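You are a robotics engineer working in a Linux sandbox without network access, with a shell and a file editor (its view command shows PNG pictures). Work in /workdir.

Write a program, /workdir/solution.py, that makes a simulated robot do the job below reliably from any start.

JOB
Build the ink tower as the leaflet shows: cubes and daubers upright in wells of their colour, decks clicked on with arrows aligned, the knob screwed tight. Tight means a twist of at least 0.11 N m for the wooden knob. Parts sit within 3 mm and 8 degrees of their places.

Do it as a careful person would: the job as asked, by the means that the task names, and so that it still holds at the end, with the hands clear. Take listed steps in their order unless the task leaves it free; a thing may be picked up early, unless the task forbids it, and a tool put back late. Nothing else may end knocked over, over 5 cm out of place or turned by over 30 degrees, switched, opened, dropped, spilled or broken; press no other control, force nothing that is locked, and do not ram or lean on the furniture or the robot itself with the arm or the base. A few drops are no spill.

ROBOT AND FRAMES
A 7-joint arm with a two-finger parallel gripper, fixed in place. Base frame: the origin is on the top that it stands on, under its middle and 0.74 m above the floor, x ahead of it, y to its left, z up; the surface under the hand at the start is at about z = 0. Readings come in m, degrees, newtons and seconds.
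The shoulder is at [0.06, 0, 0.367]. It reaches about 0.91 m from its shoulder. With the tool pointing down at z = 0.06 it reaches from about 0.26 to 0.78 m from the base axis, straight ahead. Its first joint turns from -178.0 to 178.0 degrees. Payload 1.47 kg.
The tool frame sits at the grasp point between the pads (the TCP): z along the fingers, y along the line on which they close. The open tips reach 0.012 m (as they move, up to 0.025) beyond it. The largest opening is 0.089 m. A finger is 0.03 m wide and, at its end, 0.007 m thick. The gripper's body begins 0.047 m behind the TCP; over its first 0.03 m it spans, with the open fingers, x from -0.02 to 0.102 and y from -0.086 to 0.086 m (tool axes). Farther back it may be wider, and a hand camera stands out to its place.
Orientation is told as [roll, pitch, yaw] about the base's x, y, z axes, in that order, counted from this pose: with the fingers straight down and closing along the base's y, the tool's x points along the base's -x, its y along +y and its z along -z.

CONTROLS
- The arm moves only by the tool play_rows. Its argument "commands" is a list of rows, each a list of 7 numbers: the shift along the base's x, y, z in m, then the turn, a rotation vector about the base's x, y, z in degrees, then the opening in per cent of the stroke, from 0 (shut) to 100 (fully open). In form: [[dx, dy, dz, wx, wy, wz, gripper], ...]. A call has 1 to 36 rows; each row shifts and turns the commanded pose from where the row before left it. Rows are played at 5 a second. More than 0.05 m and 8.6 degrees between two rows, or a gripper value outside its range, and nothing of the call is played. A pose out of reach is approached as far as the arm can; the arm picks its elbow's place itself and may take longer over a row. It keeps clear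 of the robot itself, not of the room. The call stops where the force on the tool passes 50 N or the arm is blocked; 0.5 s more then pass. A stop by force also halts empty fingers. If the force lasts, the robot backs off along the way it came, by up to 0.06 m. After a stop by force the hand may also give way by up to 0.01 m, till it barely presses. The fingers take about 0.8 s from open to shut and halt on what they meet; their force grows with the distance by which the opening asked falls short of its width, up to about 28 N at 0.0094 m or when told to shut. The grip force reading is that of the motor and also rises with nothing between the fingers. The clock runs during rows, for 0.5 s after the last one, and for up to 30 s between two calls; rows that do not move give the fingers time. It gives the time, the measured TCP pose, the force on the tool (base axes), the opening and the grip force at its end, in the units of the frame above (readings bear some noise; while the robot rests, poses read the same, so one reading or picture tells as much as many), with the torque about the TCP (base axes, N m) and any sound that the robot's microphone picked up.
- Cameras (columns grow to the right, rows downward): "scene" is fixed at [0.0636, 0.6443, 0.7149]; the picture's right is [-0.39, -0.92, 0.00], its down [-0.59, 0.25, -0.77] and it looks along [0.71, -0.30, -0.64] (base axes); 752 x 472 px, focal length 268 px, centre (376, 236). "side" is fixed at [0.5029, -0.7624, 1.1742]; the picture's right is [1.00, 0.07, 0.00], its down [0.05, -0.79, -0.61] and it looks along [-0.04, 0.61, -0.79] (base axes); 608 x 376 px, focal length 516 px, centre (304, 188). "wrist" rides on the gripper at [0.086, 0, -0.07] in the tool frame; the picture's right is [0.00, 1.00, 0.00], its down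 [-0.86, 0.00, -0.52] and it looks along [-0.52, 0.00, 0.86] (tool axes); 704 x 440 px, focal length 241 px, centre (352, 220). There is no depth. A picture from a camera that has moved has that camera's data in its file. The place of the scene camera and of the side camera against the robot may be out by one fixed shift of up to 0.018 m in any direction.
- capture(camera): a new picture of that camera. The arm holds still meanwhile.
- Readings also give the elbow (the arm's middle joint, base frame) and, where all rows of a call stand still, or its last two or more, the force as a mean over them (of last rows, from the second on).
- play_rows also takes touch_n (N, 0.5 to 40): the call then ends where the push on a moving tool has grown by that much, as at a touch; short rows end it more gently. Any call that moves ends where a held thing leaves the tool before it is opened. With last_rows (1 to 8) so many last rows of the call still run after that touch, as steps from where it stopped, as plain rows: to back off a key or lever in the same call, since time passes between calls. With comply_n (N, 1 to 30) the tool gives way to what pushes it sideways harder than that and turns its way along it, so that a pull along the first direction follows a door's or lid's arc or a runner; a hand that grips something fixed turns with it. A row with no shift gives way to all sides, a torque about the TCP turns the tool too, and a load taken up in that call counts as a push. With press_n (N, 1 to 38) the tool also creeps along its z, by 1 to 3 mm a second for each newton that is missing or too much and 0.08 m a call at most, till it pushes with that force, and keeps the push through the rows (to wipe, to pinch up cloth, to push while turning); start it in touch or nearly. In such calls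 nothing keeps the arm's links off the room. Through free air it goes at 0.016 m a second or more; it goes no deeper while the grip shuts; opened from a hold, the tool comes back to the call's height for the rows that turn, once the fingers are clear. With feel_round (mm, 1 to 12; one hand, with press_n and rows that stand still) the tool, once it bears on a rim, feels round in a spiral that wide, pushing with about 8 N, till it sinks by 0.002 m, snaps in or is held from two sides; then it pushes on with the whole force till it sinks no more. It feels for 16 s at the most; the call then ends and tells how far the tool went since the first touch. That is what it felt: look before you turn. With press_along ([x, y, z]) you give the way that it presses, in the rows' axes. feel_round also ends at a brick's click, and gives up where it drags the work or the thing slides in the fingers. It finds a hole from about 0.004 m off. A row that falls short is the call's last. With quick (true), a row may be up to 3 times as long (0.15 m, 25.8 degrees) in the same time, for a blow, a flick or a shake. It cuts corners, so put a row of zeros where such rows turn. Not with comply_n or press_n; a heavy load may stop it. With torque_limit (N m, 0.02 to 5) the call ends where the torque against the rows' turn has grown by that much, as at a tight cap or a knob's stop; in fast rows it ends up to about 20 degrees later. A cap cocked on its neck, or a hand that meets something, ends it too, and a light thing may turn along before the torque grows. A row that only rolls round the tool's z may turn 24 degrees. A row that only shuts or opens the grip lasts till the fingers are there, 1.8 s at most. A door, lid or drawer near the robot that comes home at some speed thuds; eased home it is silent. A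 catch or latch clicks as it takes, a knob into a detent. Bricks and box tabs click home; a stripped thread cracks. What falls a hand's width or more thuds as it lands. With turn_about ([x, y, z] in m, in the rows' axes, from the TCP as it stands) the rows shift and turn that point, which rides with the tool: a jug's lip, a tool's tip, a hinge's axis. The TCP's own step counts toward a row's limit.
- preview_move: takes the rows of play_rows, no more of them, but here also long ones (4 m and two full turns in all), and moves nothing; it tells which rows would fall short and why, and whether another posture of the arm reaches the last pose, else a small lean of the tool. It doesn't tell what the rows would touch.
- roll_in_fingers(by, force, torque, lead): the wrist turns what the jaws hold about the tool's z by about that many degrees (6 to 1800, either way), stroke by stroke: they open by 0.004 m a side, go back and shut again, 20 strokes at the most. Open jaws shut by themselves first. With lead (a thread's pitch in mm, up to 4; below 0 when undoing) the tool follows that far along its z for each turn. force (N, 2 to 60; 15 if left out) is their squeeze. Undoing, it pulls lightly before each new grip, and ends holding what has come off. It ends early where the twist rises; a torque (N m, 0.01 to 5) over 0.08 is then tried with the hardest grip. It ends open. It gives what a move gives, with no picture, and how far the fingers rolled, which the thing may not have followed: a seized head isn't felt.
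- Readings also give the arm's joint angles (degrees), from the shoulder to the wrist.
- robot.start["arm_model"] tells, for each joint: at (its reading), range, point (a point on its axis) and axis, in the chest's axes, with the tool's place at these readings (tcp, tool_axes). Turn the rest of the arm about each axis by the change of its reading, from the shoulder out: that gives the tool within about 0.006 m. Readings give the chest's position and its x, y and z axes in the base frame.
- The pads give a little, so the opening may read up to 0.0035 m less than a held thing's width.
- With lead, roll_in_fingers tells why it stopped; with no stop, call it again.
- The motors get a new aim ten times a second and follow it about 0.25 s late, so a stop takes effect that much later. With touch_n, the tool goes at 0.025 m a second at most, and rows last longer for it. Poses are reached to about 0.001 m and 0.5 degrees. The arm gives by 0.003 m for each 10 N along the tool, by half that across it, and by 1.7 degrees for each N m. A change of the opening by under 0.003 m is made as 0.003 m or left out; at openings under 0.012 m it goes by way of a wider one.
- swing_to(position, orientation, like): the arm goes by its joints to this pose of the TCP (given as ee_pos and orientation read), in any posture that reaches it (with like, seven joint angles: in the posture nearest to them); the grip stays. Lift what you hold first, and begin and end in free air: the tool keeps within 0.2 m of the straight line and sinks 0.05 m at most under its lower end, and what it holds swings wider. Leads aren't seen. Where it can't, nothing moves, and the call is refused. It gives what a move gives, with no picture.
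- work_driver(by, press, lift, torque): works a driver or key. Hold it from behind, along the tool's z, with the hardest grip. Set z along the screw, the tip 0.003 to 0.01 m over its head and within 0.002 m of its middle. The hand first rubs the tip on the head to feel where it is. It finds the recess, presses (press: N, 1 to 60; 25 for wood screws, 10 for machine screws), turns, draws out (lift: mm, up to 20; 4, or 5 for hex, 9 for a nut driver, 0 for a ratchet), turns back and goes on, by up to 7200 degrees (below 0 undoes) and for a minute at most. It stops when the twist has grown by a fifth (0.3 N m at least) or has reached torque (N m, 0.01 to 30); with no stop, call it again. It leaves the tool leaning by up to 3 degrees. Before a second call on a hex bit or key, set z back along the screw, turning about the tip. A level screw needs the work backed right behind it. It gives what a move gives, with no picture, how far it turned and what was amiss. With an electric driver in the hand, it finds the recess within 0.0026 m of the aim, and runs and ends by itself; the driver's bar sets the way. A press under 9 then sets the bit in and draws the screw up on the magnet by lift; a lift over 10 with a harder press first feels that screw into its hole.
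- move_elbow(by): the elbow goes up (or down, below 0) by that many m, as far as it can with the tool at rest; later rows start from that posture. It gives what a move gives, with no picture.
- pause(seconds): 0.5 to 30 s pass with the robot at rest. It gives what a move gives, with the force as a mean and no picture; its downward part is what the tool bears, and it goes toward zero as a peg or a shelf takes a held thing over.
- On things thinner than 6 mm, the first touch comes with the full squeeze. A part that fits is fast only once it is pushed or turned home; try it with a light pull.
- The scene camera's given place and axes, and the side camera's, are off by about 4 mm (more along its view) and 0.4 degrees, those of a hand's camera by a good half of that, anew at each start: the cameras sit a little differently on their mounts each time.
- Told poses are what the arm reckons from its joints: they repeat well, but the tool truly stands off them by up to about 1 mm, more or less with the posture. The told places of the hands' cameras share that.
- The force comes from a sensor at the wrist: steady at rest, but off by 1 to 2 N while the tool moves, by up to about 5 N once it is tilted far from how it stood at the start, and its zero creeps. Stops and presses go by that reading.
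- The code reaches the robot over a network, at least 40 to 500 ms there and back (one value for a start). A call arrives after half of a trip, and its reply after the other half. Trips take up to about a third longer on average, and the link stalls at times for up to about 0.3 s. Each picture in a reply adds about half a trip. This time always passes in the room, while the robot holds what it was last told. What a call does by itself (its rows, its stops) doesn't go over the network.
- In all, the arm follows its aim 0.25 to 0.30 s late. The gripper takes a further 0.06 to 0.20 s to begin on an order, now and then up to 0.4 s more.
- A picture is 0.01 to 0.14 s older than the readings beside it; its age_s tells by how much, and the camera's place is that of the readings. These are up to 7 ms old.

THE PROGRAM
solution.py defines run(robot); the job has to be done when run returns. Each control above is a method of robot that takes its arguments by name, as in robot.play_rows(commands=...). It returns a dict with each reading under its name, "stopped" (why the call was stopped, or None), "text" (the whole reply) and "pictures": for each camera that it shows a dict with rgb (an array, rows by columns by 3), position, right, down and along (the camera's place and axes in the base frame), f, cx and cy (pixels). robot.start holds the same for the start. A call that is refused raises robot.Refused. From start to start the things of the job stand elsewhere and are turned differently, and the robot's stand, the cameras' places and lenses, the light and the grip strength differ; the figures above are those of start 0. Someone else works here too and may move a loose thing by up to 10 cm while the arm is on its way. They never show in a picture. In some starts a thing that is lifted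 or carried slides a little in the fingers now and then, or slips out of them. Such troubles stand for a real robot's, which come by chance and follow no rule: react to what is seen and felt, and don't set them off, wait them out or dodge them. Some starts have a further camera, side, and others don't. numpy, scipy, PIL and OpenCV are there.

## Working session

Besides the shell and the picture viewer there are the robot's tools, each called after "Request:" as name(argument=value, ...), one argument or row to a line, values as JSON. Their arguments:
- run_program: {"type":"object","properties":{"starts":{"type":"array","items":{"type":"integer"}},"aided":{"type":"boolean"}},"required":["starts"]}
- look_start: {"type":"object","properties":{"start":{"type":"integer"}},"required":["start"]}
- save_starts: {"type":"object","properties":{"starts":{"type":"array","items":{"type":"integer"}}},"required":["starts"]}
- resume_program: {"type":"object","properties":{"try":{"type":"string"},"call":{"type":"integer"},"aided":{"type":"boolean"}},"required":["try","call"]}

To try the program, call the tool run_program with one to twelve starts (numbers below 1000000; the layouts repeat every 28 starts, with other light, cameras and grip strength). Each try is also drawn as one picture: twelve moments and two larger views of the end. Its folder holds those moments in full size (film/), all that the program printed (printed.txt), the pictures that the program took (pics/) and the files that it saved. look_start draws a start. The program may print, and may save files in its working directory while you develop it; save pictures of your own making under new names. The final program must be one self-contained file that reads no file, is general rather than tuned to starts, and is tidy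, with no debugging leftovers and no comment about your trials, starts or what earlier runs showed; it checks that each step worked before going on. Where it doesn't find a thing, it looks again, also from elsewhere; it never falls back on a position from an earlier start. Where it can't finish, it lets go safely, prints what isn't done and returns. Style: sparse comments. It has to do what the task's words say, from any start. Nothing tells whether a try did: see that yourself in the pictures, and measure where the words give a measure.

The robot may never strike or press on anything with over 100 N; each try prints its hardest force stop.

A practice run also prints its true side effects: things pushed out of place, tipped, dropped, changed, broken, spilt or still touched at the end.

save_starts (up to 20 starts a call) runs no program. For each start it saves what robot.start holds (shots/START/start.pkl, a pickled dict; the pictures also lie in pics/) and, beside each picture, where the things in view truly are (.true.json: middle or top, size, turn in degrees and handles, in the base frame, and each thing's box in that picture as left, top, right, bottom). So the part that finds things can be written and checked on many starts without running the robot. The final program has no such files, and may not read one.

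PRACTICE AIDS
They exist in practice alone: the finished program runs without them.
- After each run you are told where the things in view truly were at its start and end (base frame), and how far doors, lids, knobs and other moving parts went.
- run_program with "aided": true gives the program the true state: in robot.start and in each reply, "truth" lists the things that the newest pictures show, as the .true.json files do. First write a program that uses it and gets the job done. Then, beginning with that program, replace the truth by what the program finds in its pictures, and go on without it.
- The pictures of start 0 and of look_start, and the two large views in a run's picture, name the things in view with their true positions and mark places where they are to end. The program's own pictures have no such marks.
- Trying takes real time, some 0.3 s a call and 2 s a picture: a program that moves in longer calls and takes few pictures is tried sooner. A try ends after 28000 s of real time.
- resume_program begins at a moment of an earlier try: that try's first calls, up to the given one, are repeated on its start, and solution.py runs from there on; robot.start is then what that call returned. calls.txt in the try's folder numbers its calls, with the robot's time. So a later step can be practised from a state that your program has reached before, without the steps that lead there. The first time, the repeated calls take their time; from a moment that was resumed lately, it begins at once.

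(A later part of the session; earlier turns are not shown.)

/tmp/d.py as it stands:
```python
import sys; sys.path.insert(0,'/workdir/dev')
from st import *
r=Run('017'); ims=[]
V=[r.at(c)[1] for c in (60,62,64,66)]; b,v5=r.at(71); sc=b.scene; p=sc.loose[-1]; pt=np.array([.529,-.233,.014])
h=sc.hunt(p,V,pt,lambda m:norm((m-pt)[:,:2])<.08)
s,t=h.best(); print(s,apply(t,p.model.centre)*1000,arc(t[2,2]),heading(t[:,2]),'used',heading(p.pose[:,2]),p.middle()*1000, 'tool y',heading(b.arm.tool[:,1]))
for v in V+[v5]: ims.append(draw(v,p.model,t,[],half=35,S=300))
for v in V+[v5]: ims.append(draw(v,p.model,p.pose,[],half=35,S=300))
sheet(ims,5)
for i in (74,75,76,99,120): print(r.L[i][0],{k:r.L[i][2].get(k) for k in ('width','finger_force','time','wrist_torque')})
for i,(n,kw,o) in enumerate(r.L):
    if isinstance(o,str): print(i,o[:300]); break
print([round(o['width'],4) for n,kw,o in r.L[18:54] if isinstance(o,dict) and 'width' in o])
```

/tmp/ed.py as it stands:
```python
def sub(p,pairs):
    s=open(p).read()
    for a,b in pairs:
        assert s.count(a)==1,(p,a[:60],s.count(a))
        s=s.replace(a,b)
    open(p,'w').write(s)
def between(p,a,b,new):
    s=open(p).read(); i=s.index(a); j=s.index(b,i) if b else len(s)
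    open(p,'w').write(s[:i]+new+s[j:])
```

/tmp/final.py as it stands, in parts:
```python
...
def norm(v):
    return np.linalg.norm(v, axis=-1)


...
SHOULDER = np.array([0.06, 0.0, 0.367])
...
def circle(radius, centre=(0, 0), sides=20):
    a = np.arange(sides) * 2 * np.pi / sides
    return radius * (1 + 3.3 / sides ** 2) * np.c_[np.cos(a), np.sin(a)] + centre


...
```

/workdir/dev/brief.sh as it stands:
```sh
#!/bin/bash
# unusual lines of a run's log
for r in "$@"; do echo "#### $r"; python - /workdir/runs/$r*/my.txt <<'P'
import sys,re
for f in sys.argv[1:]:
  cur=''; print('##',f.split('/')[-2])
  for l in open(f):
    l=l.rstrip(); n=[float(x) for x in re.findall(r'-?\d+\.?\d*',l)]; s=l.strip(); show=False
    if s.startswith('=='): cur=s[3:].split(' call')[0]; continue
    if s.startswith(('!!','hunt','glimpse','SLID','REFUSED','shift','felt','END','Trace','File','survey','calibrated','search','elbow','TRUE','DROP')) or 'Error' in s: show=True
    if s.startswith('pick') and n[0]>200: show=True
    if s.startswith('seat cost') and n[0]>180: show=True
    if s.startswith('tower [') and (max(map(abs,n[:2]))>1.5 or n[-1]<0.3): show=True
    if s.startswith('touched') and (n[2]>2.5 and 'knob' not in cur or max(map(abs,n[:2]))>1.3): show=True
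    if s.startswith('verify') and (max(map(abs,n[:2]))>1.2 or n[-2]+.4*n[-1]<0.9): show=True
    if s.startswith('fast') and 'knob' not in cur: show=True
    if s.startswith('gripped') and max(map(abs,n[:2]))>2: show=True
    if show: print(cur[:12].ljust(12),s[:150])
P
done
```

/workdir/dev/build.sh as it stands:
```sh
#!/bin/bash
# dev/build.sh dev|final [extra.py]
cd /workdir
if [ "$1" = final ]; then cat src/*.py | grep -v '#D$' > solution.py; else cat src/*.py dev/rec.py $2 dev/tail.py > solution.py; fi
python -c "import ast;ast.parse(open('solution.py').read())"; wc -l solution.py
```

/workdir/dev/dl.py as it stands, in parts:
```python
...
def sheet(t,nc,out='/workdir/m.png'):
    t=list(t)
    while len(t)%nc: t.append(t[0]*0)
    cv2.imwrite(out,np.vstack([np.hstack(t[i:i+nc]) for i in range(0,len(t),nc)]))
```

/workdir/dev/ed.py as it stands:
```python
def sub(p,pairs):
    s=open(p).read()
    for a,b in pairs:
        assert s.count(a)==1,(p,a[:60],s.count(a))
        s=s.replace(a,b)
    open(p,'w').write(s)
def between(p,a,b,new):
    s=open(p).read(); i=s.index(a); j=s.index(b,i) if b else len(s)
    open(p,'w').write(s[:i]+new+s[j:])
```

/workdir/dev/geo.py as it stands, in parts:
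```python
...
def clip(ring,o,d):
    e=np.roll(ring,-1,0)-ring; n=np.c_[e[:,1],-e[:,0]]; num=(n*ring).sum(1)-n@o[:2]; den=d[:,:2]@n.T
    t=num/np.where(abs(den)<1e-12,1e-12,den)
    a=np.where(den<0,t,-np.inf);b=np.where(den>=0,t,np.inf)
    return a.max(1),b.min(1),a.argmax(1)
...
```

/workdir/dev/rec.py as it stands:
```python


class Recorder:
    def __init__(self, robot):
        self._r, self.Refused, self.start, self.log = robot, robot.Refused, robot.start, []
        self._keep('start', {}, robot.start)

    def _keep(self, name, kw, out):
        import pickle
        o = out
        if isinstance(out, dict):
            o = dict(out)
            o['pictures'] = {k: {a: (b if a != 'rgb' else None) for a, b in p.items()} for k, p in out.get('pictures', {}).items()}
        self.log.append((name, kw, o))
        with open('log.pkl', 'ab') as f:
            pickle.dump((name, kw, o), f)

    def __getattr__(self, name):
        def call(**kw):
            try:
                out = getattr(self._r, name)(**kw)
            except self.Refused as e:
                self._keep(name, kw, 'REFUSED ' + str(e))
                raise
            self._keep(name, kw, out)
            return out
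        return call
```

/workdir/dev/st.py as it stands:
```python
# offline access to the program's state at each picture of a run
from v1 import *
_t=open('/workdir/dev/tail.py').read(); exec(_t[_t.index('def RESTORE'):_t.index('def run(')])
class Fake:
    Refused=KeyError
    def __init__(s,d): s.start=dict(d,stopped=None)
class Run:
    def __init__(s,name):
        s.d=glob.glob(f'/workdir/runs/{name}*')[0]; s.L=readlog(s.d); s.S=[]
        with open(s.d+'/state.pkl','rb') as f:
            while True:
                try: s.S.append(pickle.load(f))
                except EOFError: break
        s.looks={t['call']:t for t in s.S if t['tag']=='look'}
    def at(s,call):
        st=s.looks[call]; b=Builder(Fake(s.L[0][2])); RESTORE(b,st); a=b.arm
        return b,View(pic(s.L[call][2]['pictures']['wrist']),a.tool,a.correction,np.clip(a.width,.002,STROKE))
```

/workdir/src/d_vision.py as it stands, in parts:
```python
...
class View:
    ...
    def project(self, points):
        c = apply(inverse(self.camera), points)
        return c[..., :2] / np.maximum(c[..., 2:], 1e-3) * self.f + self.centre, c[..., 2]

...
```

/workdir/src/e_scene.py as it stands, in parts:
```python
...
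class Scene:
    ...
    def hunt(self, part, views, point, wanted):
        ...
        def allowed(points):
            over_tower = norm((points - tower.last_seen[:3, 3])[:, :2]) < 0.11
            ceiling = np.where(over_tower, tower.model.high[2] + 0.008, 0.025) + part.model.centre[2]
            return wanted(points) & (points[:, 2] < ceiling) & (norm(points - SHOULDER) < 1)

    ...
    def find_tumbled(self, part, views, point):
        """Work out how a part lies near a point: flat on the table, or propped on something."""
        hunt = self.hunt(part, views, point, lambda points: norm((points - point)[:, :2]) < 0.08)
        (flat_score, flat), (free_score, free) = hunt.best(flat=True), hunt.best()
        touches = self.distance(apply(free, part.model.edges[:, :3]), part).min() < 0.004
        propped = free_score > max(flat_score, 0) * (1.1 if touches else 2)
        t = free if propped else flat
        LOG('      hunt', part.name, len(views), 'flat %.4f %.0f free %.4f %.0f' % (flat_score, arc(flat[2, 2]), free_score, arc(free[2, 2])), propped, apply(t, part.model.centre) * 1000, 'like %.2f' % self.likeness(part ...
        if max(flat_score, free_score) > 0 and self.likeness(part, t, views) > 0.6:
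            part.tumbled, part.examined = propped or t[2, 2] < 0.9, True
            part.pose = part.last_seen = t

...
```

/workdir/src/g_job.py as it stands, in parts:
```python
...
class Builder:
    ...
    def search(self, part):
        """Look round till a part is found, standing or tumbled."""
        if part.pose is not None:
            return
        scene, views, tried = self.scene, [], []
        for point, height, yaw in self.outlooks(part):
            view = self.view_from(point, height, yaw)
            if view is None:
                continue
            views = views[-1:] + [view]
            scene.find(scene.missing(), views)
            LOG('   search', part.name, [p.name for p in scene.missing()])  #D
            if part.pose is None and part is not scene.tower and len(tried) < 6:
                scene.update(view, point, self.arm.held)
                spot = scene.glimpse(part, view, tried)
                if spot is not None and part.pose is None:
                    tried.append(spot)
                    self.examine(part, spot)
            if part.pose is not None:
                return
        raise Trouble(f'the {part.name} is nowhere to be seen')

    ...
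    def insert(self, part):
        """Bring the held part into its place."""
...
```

```bash
cd /workdir; sed -n '/^class Evidence/,$p' src/d_vision.py; grep -n "^class\|^def\|    def " src/d_vision.py; cat dev/dl.py; sed -n 20,32p runs/030_start290/my.txt | cut -c1-150; grep -n capture runs/030_start290/calls.txt | sed -n 8,18p
```

```text
class Evidence:
    """Where a picture shows a part's colours rather than the known things."""

    def __init__(self, view, colours, bodies, unknown, point):
        self.view = view
        grid = np.stack(np.meshgrid(*(np.arange(n) * 2 + 1.0 for n in view.size // 2)), -1)
        depth, known, _, owner = (a.reshape(grid.shape[:2] + a.shape[1:]) for a in view.cast(bodies + unknown, grid.reshape(-1, 2)))
        spot = np.clip(view.project(point)[0], 0, view.size - 1)
        known = np.where(owner[..., None] < 0, sample(view.table, grid), view.lit(known, spot)[0])
        colours, table = view.lit(colours, spot)
        depth = np.minimum(depth, view.camera[2, 3] / np.maximum(-view.rays(grid)[..., 2], 0.2))
        usable = cv2.erode(np.float32((owner < len(bodies)) & (depth < 0.6)), np.ones((3, 3)), borderValue=0)
        self.depth, known, usable = (a.repeat(2, 0).repeat(2, 1) for a in (depth, known, usable))
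        seen = features(blur(view.rgb, 0.6))

        def misfit(rgb):
            looks = rgb, 0.78 * rgb, 0.6 * rgb, np.maximum(rgb, 0.4 * table)
            return np.min([((seen - features(look)) ** 2).sum(-1) for look in looks], 0)

        other = np.min([misfit(np.roll(known, step, (0, 1))) for step in ((0, 0), (0, 2), (0, -2), (2, 0), (-2, 0))], 0)
        own = np.array([misfit(colour) for colour in colours])
        self.gain = (other - own) / (other + own + 0.04 ** 2) * usable

    def rate(self, rot, position, points, normal, area, colour):
        """For each pose of a surface, how much of the picture it explains, and how much it covers."""
        view = self.view
        back = np.float32(rot.transpose(0, 2, 1) @ view.camera[:3, :3])
        at = points @ back + np.float32((position - view.camera[:3, 3]) @ view.camera[:3, :3])[:, None]
        depth = np.maximum(at[..., 2], 0.02)
        col, row = (np.clip(at[..., k] / depth * view.f + view.centre[k], 0, view.size[k] - 1).astype(int) for k in (0, 1))
        size = np.maximum(-np.einsum('nki,nki->nk', at, normal @ back), 0) * area / np.einsum('nki,nki->nk', at, at) ** 1.5
        size *= depth < self.depth[row, col] + 0.002
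        return np.array([(self.gain[colour, row, col] * size).sum(1), size.sum(1)])

    def hints(self, colour, count, rng):
        """Points just in front of the known things, where the picture shows this colour."""
        weight = np.maximum(blur(self.gain[colour], 1.2), 0.01).astype(float).ravel() ** 4
        row, col = np.divmod(rng.choice(len(weight), count, p=weight / weight.sum()), self.view.size[0])
        depth = self.depth[row, col] - rng.uniform(0.005, 0.04, count)
        return self.view.camera[:3, 3] + self.view.rays(np.c_[col, row] + 0.5) * depth[:, None]


class Hunt:
    """A search of some pictures for a part in any pose; it also tries a given guess."""

    def __init__(self, part, views, bodies, unknown, point, allowed, guess):
        self.part, self.allowed, self.guess = part, allowed, guess
        self.rng = np.random.default_rng(int(views[0].rgb[0].sum()))
        points, normal, area, colour = part.model.skin(self.rng)
        colours, colour = np.unique(colour, axis=0, return_inverse=True)
        self.skin = [np.float32(a) for a in (points - part.model.centre, normal, area)] + [colour.ravel()]
        self.evidence = [Evidence(view, colours, bodies, unknown, point) for view in views]
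        self.hints = np.vstack([e.hints(norm(chroma(colours)).argmax(), 4000 // len(views), self.rng) for e in self.evidence])

    def rate(self, rot, middle, detail):
        skin = [a[:detail] for a in self.skin]
        gain, size = sum(e.rate(rot, middle, *skin) for e in self.evidence)
        sunk = np.maximum(-(rot[:, 2] @ skin[0].T).min(1) - middle[:, 2] - 0.001, 0)
        possible = self.allowed(middle) & (arc(rot[:, 2, 2]) < max(self.part.kind.rests) + 50)
        return np.where(possible, gain - size * sunk / 0.02, -np.inf)

    def best(self, flat=False):
        """The best rating and its pose, flat on the table or anywhere: many poses climb at random, ever fewer are kept."""
        rng, model = self.rng, self.part.model
        constrain = self.part.laid if flat else lambda rot, middle: (rot, middle)
        quarter_turns = Rotation.create_group('O').as_matrix()
        rot = Rotation.random(len(self.hints), random_state=rng).as_matrix()
        middle = self.hints + rng.normal(0, 0.3 * model.radius, self.hints.shape)
        rot[::2] = self.part.laid(rot[::2], middle[::2])[0]
        rot[0], middle[0] = self.guess[:3, :3], apply(self.guess, model.centre)
        rot, middle = constrain(rot, middle)
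        score = self.rate(rot, middle, 150)
        for keep, turned, detail, rounds, step in ((300, 0, 150, 30, 0.25), (40, 4, 400, 40, 0.12),
                                                   (16, 1, 900, 50, 0.08), (4, 0, None, 60, 0.03)):
            order = np.argsort(-score)
            rot, middle = constrain(np.vstack([rot[order[:keep]], *(r @ quarter_turns for r in rot[order[:turned]])]),
                                    middle[np.r_[order[:keep], order[:turned].repeat(len(quarter_turns))]])
            score = self.rate(rot, middle, detail)
            for _ in range(rounds):
                leap = rng.normal(0, step, (2, len(rot), 3)) * rng.uniform(0, 1, (2, len(rot), 1))
                new_rot, new_middle = constrain(rot @ Rotation.from_rotvec(2 * leap[0]).as_matrix(), middle + model.radius * leap[1])
                new_score = self.rate(new_rot, new_middle, detail)
                better = new_score > score
                rot[better], middle[better], score[better] = new_rot[better], new_middle[better], new_score[better]
        k = score.argmax()
        return score[k], pose(middle[k], rot[k]) @ pose(-model.centre)
3:def features(rgb):
10:def hue_of(rgb):
15:def chroma(rgb):
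19:def ink_misfit(rgb, level, ink):
27:def blur(image, sigma):
31:def sample(image, pixels):
36:class View:
39:    def __init__(self, picture, tool, correction=np.eye(4), opening=STROKE):
48:    def measure_light(self):
71:    def table_at(self, pixel):
74:    def level(self, pixel):
77:    def lit(self, colours, pixel):
81:    def project(self, points):
85:    def rays(self, pixels):
89:    def ground(self, pixels, height=0.0):
93:    def inside(self, pixels, margin=0):
96:    def cast(self, bodies, pixels):
116:    def sees(self, model, t):
122:    def seeds(self, model, others, count):
143:    def paleness(self, points):
151:    def match(self, model, poses, reach=0.0, others=()):
184:    def ink_at(self, model, t, others, choices):
198:    def outline(self, model, t, others):
213:    def find_edges(self, points, normal, step, reach):
227:    def residuals(self, points, normal, target):
233:    def fit(self, model, guess, spread, others=(), axes=np.eye(3), reaches=(4, 3, 2, 1.5)):
255:def calibrate(views, model, t):
285:class Evidence:
288:    def __init__(self, view, colours, bodies, unknown, point):
300:        def misfit(rgb):
308:    def rate(self, rot, position, points, normal, area, colour):
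319:    def hints(self, colour, count, rng):
327:class Hunt:
330:    def __init__(self, part, views, bodies, unknown, point, allowed, guess):
339:    def rate(self, rot, middle, detail):
346:    def best(self, flat=False):
import sys,pickle,glob,json,time,os,re
sys.path.insert(0,'/workdir')
import numpy as np,cv2
np.set_printoptions(precision=2,suppress=True,linewidth=170)
def core(g):
    g.setdefault('LOG',lambda *a:None); g.setdefault('NCALL',lambda:0)
    src=''.join(open(f).read() for f in sorted(glob.glob('/workdir/src/*.py')))
    open('/tmp/core_%d.py'%os.getpid(),'w').write(src); exec(compile(src,'/tmp/core_%d.py'%os.getpid(),'exec'),g)
def readlog(d):
    out=[]
    with open(d+'/log.pkl','rb') as f:
        while True:
            try: out.append(pickle.load(f))
            except EOFError: break
    files={}
    for f in sorted(glob.glob(d+'/pics/*.png'),key=lambda f:int(os.path.basename(f).split('_')[0])): files.setdefault(f[:-4].split('_')[-1],[]).append(f)
    for n,kw,o in out:
        if isinstance(o,dict):
            for k,p in o['pictures'].items():
                p['file']=files[k].pop(0) if files.get(k) else None
    return out
def pic(p):
    return p if p['rgb'] is not None else dict(p,rgb=cv2.imread(p['file'])[...,::-1])
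def truth(s):
    th={}
    for f in glob.glob(f'/workdir/shots/{s%28}/pics/*.true.json')+glob.glob(f'/workdir/shots/{s%28+28}/pics/*.true.json'):
        for t in json.load(open(f))['things']: th[t['name'].replace('sealed ','')]=t
    return th
def draw(view,model,t,others=(),half=80,S=480,col=(255,0,255)):
    c=view.project(t[:3,:3]@model.centre+t[:3,3])[0]; k=S/(2*half)
    im=cv2.warpAffine(view.rgb[...,::-1].astype('u1'),np.array([[k,0,(half-c[0]+.5)*k-.5],[0,k,(half-c[1]+.5)*k-.5]]),(S,S),flags=cv2.INTER_CUBIC)
    l,n,s=view.outline(model,t,others); u=(view.project(l@t[:3,:3].T+t[:3,3])[0]-c+half)*k
    for a in u.astype(int): cv2.circle(im,(int(a[0]),int(a[1])),1,col,-1)
    return im
def sheet(t,nc,out='/workdir/m.png'):
    t=list(t)
    while len(t)%nc: t.append(t[0]*0)
    cv2.imwrite(out,np.vstack([np.hstack(t[i:i+nc]) for i in range(0,len(t),nc)]))
      glimpse red cube [486.95 -12.11  31.78] 0.0000 0.00
      swing [652.99 -91.45 220.  ] [-233.    0.] [-9. 31. -0. 93.  0. 56. 44.] dq 1 74.8  
   search red cube ['red cube']
      glimpse red cube [635.16  78.07  29.58] 0.0000 -0.17
      swing [652.99 -91.45 220.  ] [39. -0.] [ -9.  31.   0.  93.  -0.  56. 132.] dq 1 79.8  
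   search red cube ['red cube']
      glimpse red cube [ 927.35 -283.56   35.44] 0.0010 0.79
      swing [ 712.64 -237.88  105.36] [30.  0.] [-20.  62.  -0.  58.   0.  60. 130.] dq 1 83.3  
      swing [ 713.59 -235.24  105.36] [-242.    0.] [-20.  62.  -0.  58.   0.  60.  42.] dq 1 86.3  
      swing [ 726.33 -196.28  105.36] [-154.    0.] [-16.  62.   0.  58.  -0.  60. -42.] dq 0 89.2  
      swing [ 727.12 -193.59  105.36] [-66.  -0.] [ -16.   62.    0.   58.   -0.   60. -130.] dq 2 92.2  
      hunt red cube 2 flat 0.0000 90 free 0.0017 89 True [ 895.27 -356.42   33.1 ] like 0.78
== pink cube call 36 time 92.2
17:17 50.1 s capture
20:20 60.5 s capture
24:24 68.6 s capture
26:26 75.0 s capture
28:28 80.0 s capture
30:30 83.5 s capture
32:32 86.5 s capture
34:34 89.4 s capture
36:36 92.4 s capture
39:39 104.8 s capture
50:50 124.0 s capture
```

```bash
cd /workdir/dev; cat > r3.py <<'E'
from st import *
R=Run('030_start290'); ims=[]
for c in sorted(R.looks):
    if c>36: break
    b,v=R.at(c); im=v.rgb[...,::-1].astype('u1').copy()
    for p,col in (((0.895,-0.356,0.033),(255,0,255)),((0.063,0.252,0.01),(0,255,0))):
        u,d=v.project(np.array(p))
        if d>0: cv2.circle(im,tuple(int(x) for x in np.clip(u,-999,2000)),14,col,1)
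    cv2.putText(im,str(c),(5,30),0,1,(0,0,255),2); ims.append(cv2.resize(im,None,fx=.6,fy=.6,interpolation=cv2.INTER_AREA))
sheet(ims,4); print(len(ims))
E
python r3.py
```

```text
16
```

View /workdir/m.png

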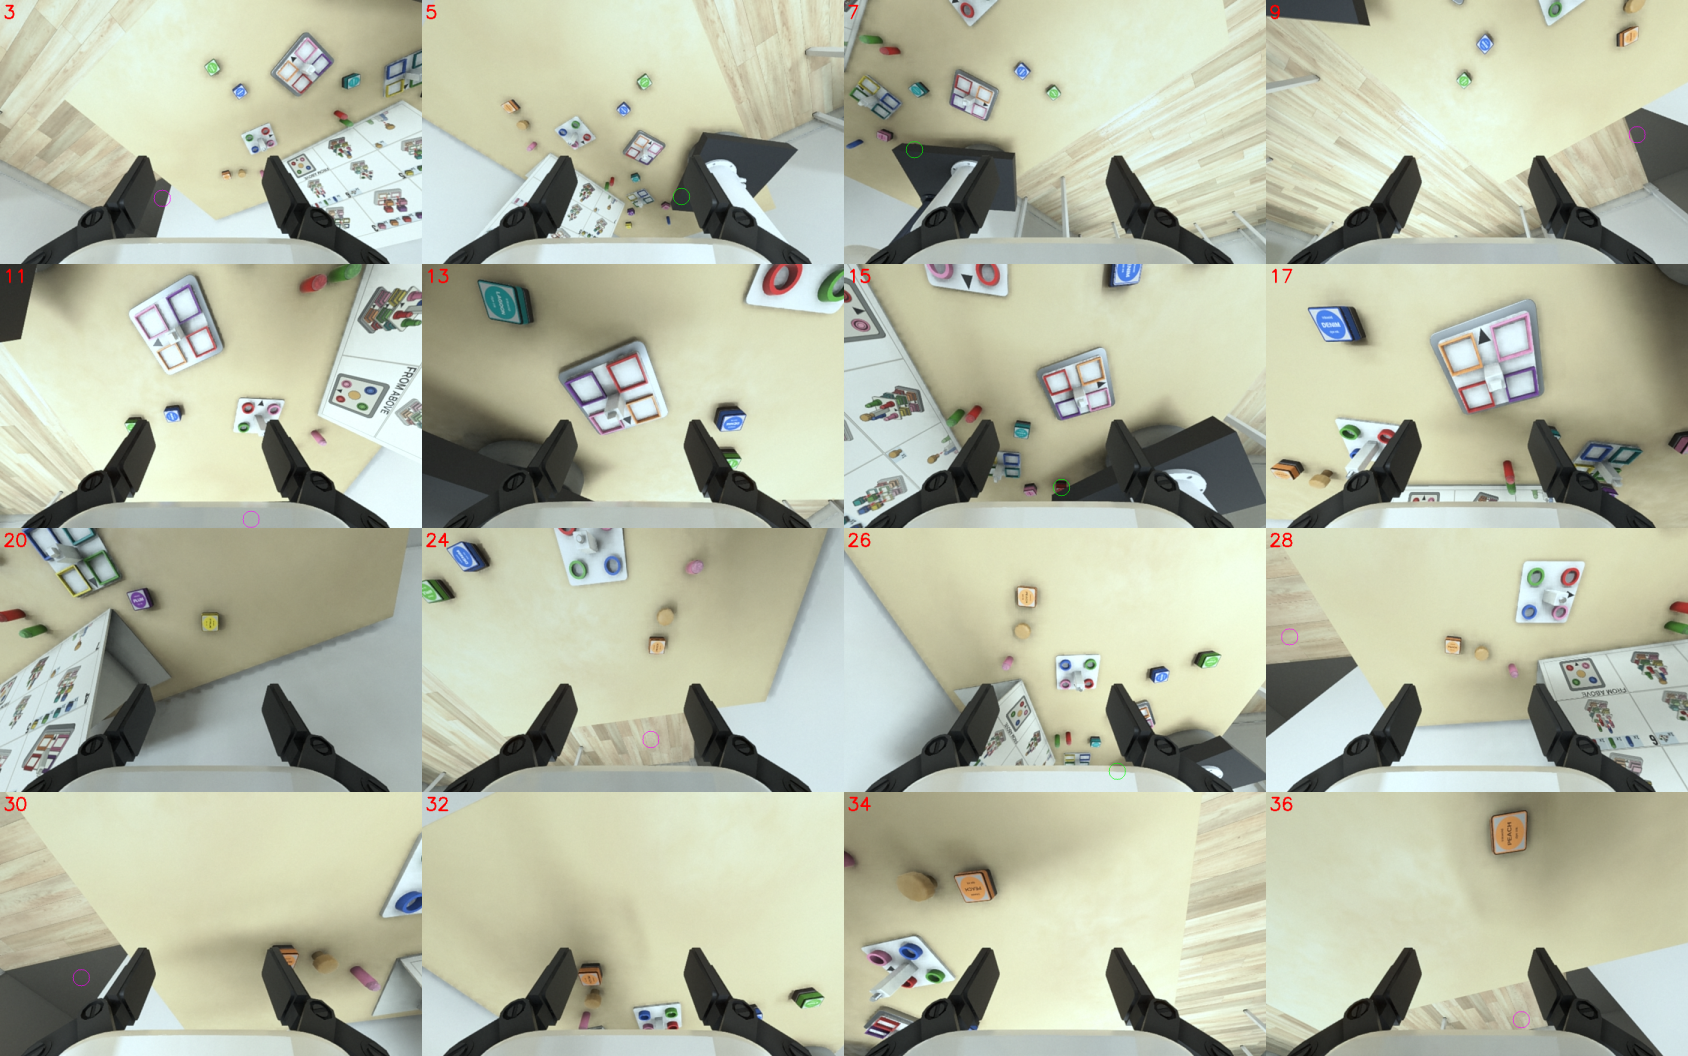

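```bash
cd /workdir; python - <<'E'
import sys; sys.path.insert(0,'/workdir/dev')
from ed import *
sub('src/e_scene.py',[("if max(flat_score, free_score) > 0 and self.likeness","if max(flat_score, free_score) > 0.004 and self.likeness"),
 ("(norm(points - SHOULDER) < 1)","(norm(points - SHOULDER) < 0.96)")])
sub('src/g_job.py',[("len(tried) < 6","len(tried) < 10")])
E
dev/brief.sh 031 | grep -vE "REFUSED|touched|survey|calibrated|END|verify" | cut -c1-140; for f in runs/031_*/my.txt; do echo "$(echo $f | cut -c6-17) n=$(grep -c rolled $f) $(grep '  twist' $f | awk '{printf "%s ", $2}')"; done
```

```text
#### 031
## 031_start291
pink cube    shift [45.55 12.67  0.  ]
orange cube  SLID
blue cube    tower [-0.3   0.79  0.06] z -0.35 yaw -0.03 share 0.29
blue dauber  !! TROUBLE the blue dauber slipped out of the fingers call 381
blue dauber  search blue dauber ['blue dauber']
blue dauber  glimpse blue dauber [577.57 217.73  22.68] 0.0026 0.95
blue dauber  hunt blue dauber 4 flat 0.0289 0 free 0.0290 2 False [578.32 217.93  20.  ] like 0.91
## 031_start292
             search tower base ['tower base']
             search tower base ['tower base']
             search tower base ['tower base']
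             search tower base ['tower base']
             search tower base []
red cube     SLID
green cube   !! TROUBLE the green cube slipped out of the fingers call 183
green cube   search green cube ['green cube']
green cube   glimpse green cube [511.83 162.45  13.49] 0.0053 0.96
green cube   hunt green cube 4 flat 0.0688 0 free 0.0688 1 False [512.42 162.08  10.47] like 0.96
teal cube    hunt teal cube 4 flat 0.0733 0 free 0.0735 2 False [ 20.4  340.86  10.47] like 0.97
teal cube    !! TROUBLE the teal cube slipped out of the fingers call 251
teal cube    search teal cube ['teal cube']
teal cube    glimpse teal cube [ 54.91 342.9   20.39] 0.0080 0.96
teal cube    hunt teal cube 4 flat 0.0733 0 free 0.0733 2 False [ 54.93 344.04  10.47] like 0.96
green dauber !! TROUBLE the green dauber slipped out of the fingers call 429
green dauber search green dauber ['green dauber']
green dauber glimpse green dauber [822.91  21.45  12.23] 0.0000 0.22
green dauber search green dauber ['green dauber']
green dauber glimpse green dauber [487.7  332.51  17.66] 0.0054 0.99
green dauber hunt green dauber 4 flat 0.0538 90 free 0.0541 87 False [483.18 335.41   8.81] like 0.97
green dauber hunt green dauber 4 flat 0.0368 0 free 0.0367 1 False [481.22 279.91  20.  ] like 0.93
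## 031_start293
purple cube  pick purple cube cost 317 [-95. -33.] [ 4.65 58.69 60.  ] aside
purple cube  !! TROUBLE the fingers did not get a proper hold of the purple cube call 102
purple cube  search purple cube ['purple cube']
purple cube  glimpse purple cube [155.33 325.73  12.99] 0.0050 0.94
purple cube  hunt purple cube 4 flat 0.0493 0 free 0.0497 2 False [155.36 325.09  10.47] like 0.94
## 031_start294
             !! TROUBLE the views of the tower base disagree call 17
pink cube    SLID
orange cube  !! TROUBLE the orange cube slipped out of the fingers call 59
orange cube  search orange cube ['orange cube']
orange cube  glimpse orange cube [ 179.48 -310.53   14.96] 0.0040 0.87
orange cube  hunt orange cube 4 flat 0.0582 0 free 0.0579 2 False [ 176.83 -312.94   10.47] like 0.83
teal cube    !! TROUBLE the teal cube slipped out of the fingers call 224
teal cube    search teal cube ['teal cube']
teal cube    glimpse teal cube [384.75 137.18  17.43] 0.0085 0.98
teal cube    hunt teal cube 4 flat 0.0903 0 free 0.0896 1 False [386.89 137.04  10.47] like 0.98
## 031_start295
purple cube  pick purple cube cost 251 [-123.   33.] [ 0.  0. 90.] aside
purple cube  tower [-3.39  0.9   0.88] z 0.94 yaw -0.89 share 0.58
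purple cube  hunt purple cube 4 flat 0.0573 0 free 0.0579 1 False [440.34 399.36  10.47] like 0.96
purple cube  tower [-2.31 -1.19 -0.77] z 0.17 yaw 0.82 share 0.63
## 031_start296
## 031_start297
pink cube    !! TROUBLE the pink cube slipped out of the fingers call 28
pink cube    search pink cube ['pink cube']
pink cube    glimpse pink cube [ 364.34 -235.69   10.2 ] 0.0044 0.89
pink cube    hunt pink cube 4 flat 0.0475 180 free 0.0483 179 False [ 365.27 -236.13   10.48] like 0.91
pink cube    pick pink cube cost 579 [ 80. -33.] [ -2.5  -14.68  85.  ] aside
pink cube    hunt pink cube 4 flat 0.0432 90 free 0.0433 89 False [ 135.84 -461.92   16.  ] like 0.84
pink cube    hunt pink cube 4 flat 0.0657 0 free 0.0659 1 False [ 140.47 -480.34   10.47] like 0.88
red cube     SLID
cube deck    !! TROUBLE the cube deck has slid too far in the fingers call 221
cube deck    hunt cube deck 4 flat 0.2995 0 free 0.2832 2 False [ 140.7  -480.11   24.5 ] like 0.92
teal cube    !! TROUBLE the teal cube slipped out of the fingers call 314
teal cube    search teal cube ['teal cube']
teal cube    glimpse teal cube [387.64  40.69  13.86] 0.0076 0.98
teal cube    hunt teal cube 4 flat 0.0784 0 free 0.0781 2 False [388.74  43.16  10.47] like 0.98
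knob         !! TROUBLE the knob is not tight yet call 597
## 031_start298
## 031_start299
knob         !! TROUBLE the fingers did not get a proper hold of the knob call 369
knob         search knob ['knob']
knob         glimpse knob [ 143.59 -612.16   27.67] 0.0047 0.86
knob         hunt knob 4 flat 0.0490 0 free 0.0490 2 False [ 147.29 -620.73   14.48] like 0.85
## 031_start300
red cube     !! TROUBLE the fingers did not get a proper hold of the red cube call 63
red cube     search red cube ['red cube']
red cube     glimpse red cube [800.8  245.4   11.83] 0.0010 0.95
red cube     hunt red cube 4 flat 0.0523 0 free 0.0529 3 False [803.97 247.52  10.47] like 0.95
red cube     !! TROUBLE the red cube slipped out of the fingers call 90
red cube     search red cube ['red cube']
red cube     glimpse red cube [636.97 197.46  17.62] 0.0032 0.93
red cube     hunt red cube 4 flat 0.0466 90 free 0.0468 92 False [637.12 197.06  16.  ] like 0.95
red cube     hunt red cube 4 flat 0.0445 0 free 0.0443 4 False [600.48 200.33  10.47] like 0.95
purple cube  SLID
teal cube    SLID
## 031_start301
orange cube  !! TROUBLE the fingers did not get a proper hold of the orange cube call 45
orange cube  search orange cube ['orange cube']
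orange cube  glimpse orange cube [ 379.08 -505.85   12.11] 0.0041 0.83
orange cube  hunt orange cube 4 flat 0.0412 0 free 0.0413 2 False [ 378.86 -507.1    10.47] like 0.81
orange cube  SLID
red dauber   pick red dauber cost 320 [-120.    0.] [ -9.49 -16.44  85.  ]
red dauber   pick red dauber cost 272 [-120.   -0.] [-18.01 -31.19  60.  ] aside
## 031_start303
031_start291 n=17 0.12 0.15 0.14 0.19 0.17 0.21 0.35 
031_start292 n=17 0.09 0.13 0.13 0.17 0.20 0.18 0.18 0.31 
031_start293 n=17 0.13 0.15 0.14 0.20 0.18 0.18 0.37 
031_start294 n=17 0.07 0.09 0.12 0.15 0.16 0.15 0.14 0.30 
031_start295 n=17 0.13 0.13 0.18 0.17 0.17 0.40 
031_start296 n=17 0.10 0.12 0.16 0.17 0.16 0.19 0.39 
031_start297 n=18 0.01 0.03 0.01 0.01 0.01 0.02 0.02 0.03 0.01 0.03 0.01 0.03 0.01 0.00 0.02 0.00 0.04 0.01 0.01 0.03 0.09 0.11 0.12 0.17 0.17 0.19 0.22 
031_start298 n=17 0.13 0.13 0.12 0.17 0.16 0.30 
031_start299 n=17 0.07 0.10 0.13 0.16 0.14 0.19 0.19 0.36 
031_start300 n=17 0.14 0.14 0.17 0.20 0.20 0.26 
031_start301 n=18 0.11 0.11 0.13 0.15 0.18 0.18 0.19 0.37 
031_start303 n=17 0.12 0.13 0.15 0.16 0.19 0.18 0.33 
```

```bash
cd /workdir
dev/build.sh dev
```

```text
2192 solution.py
```

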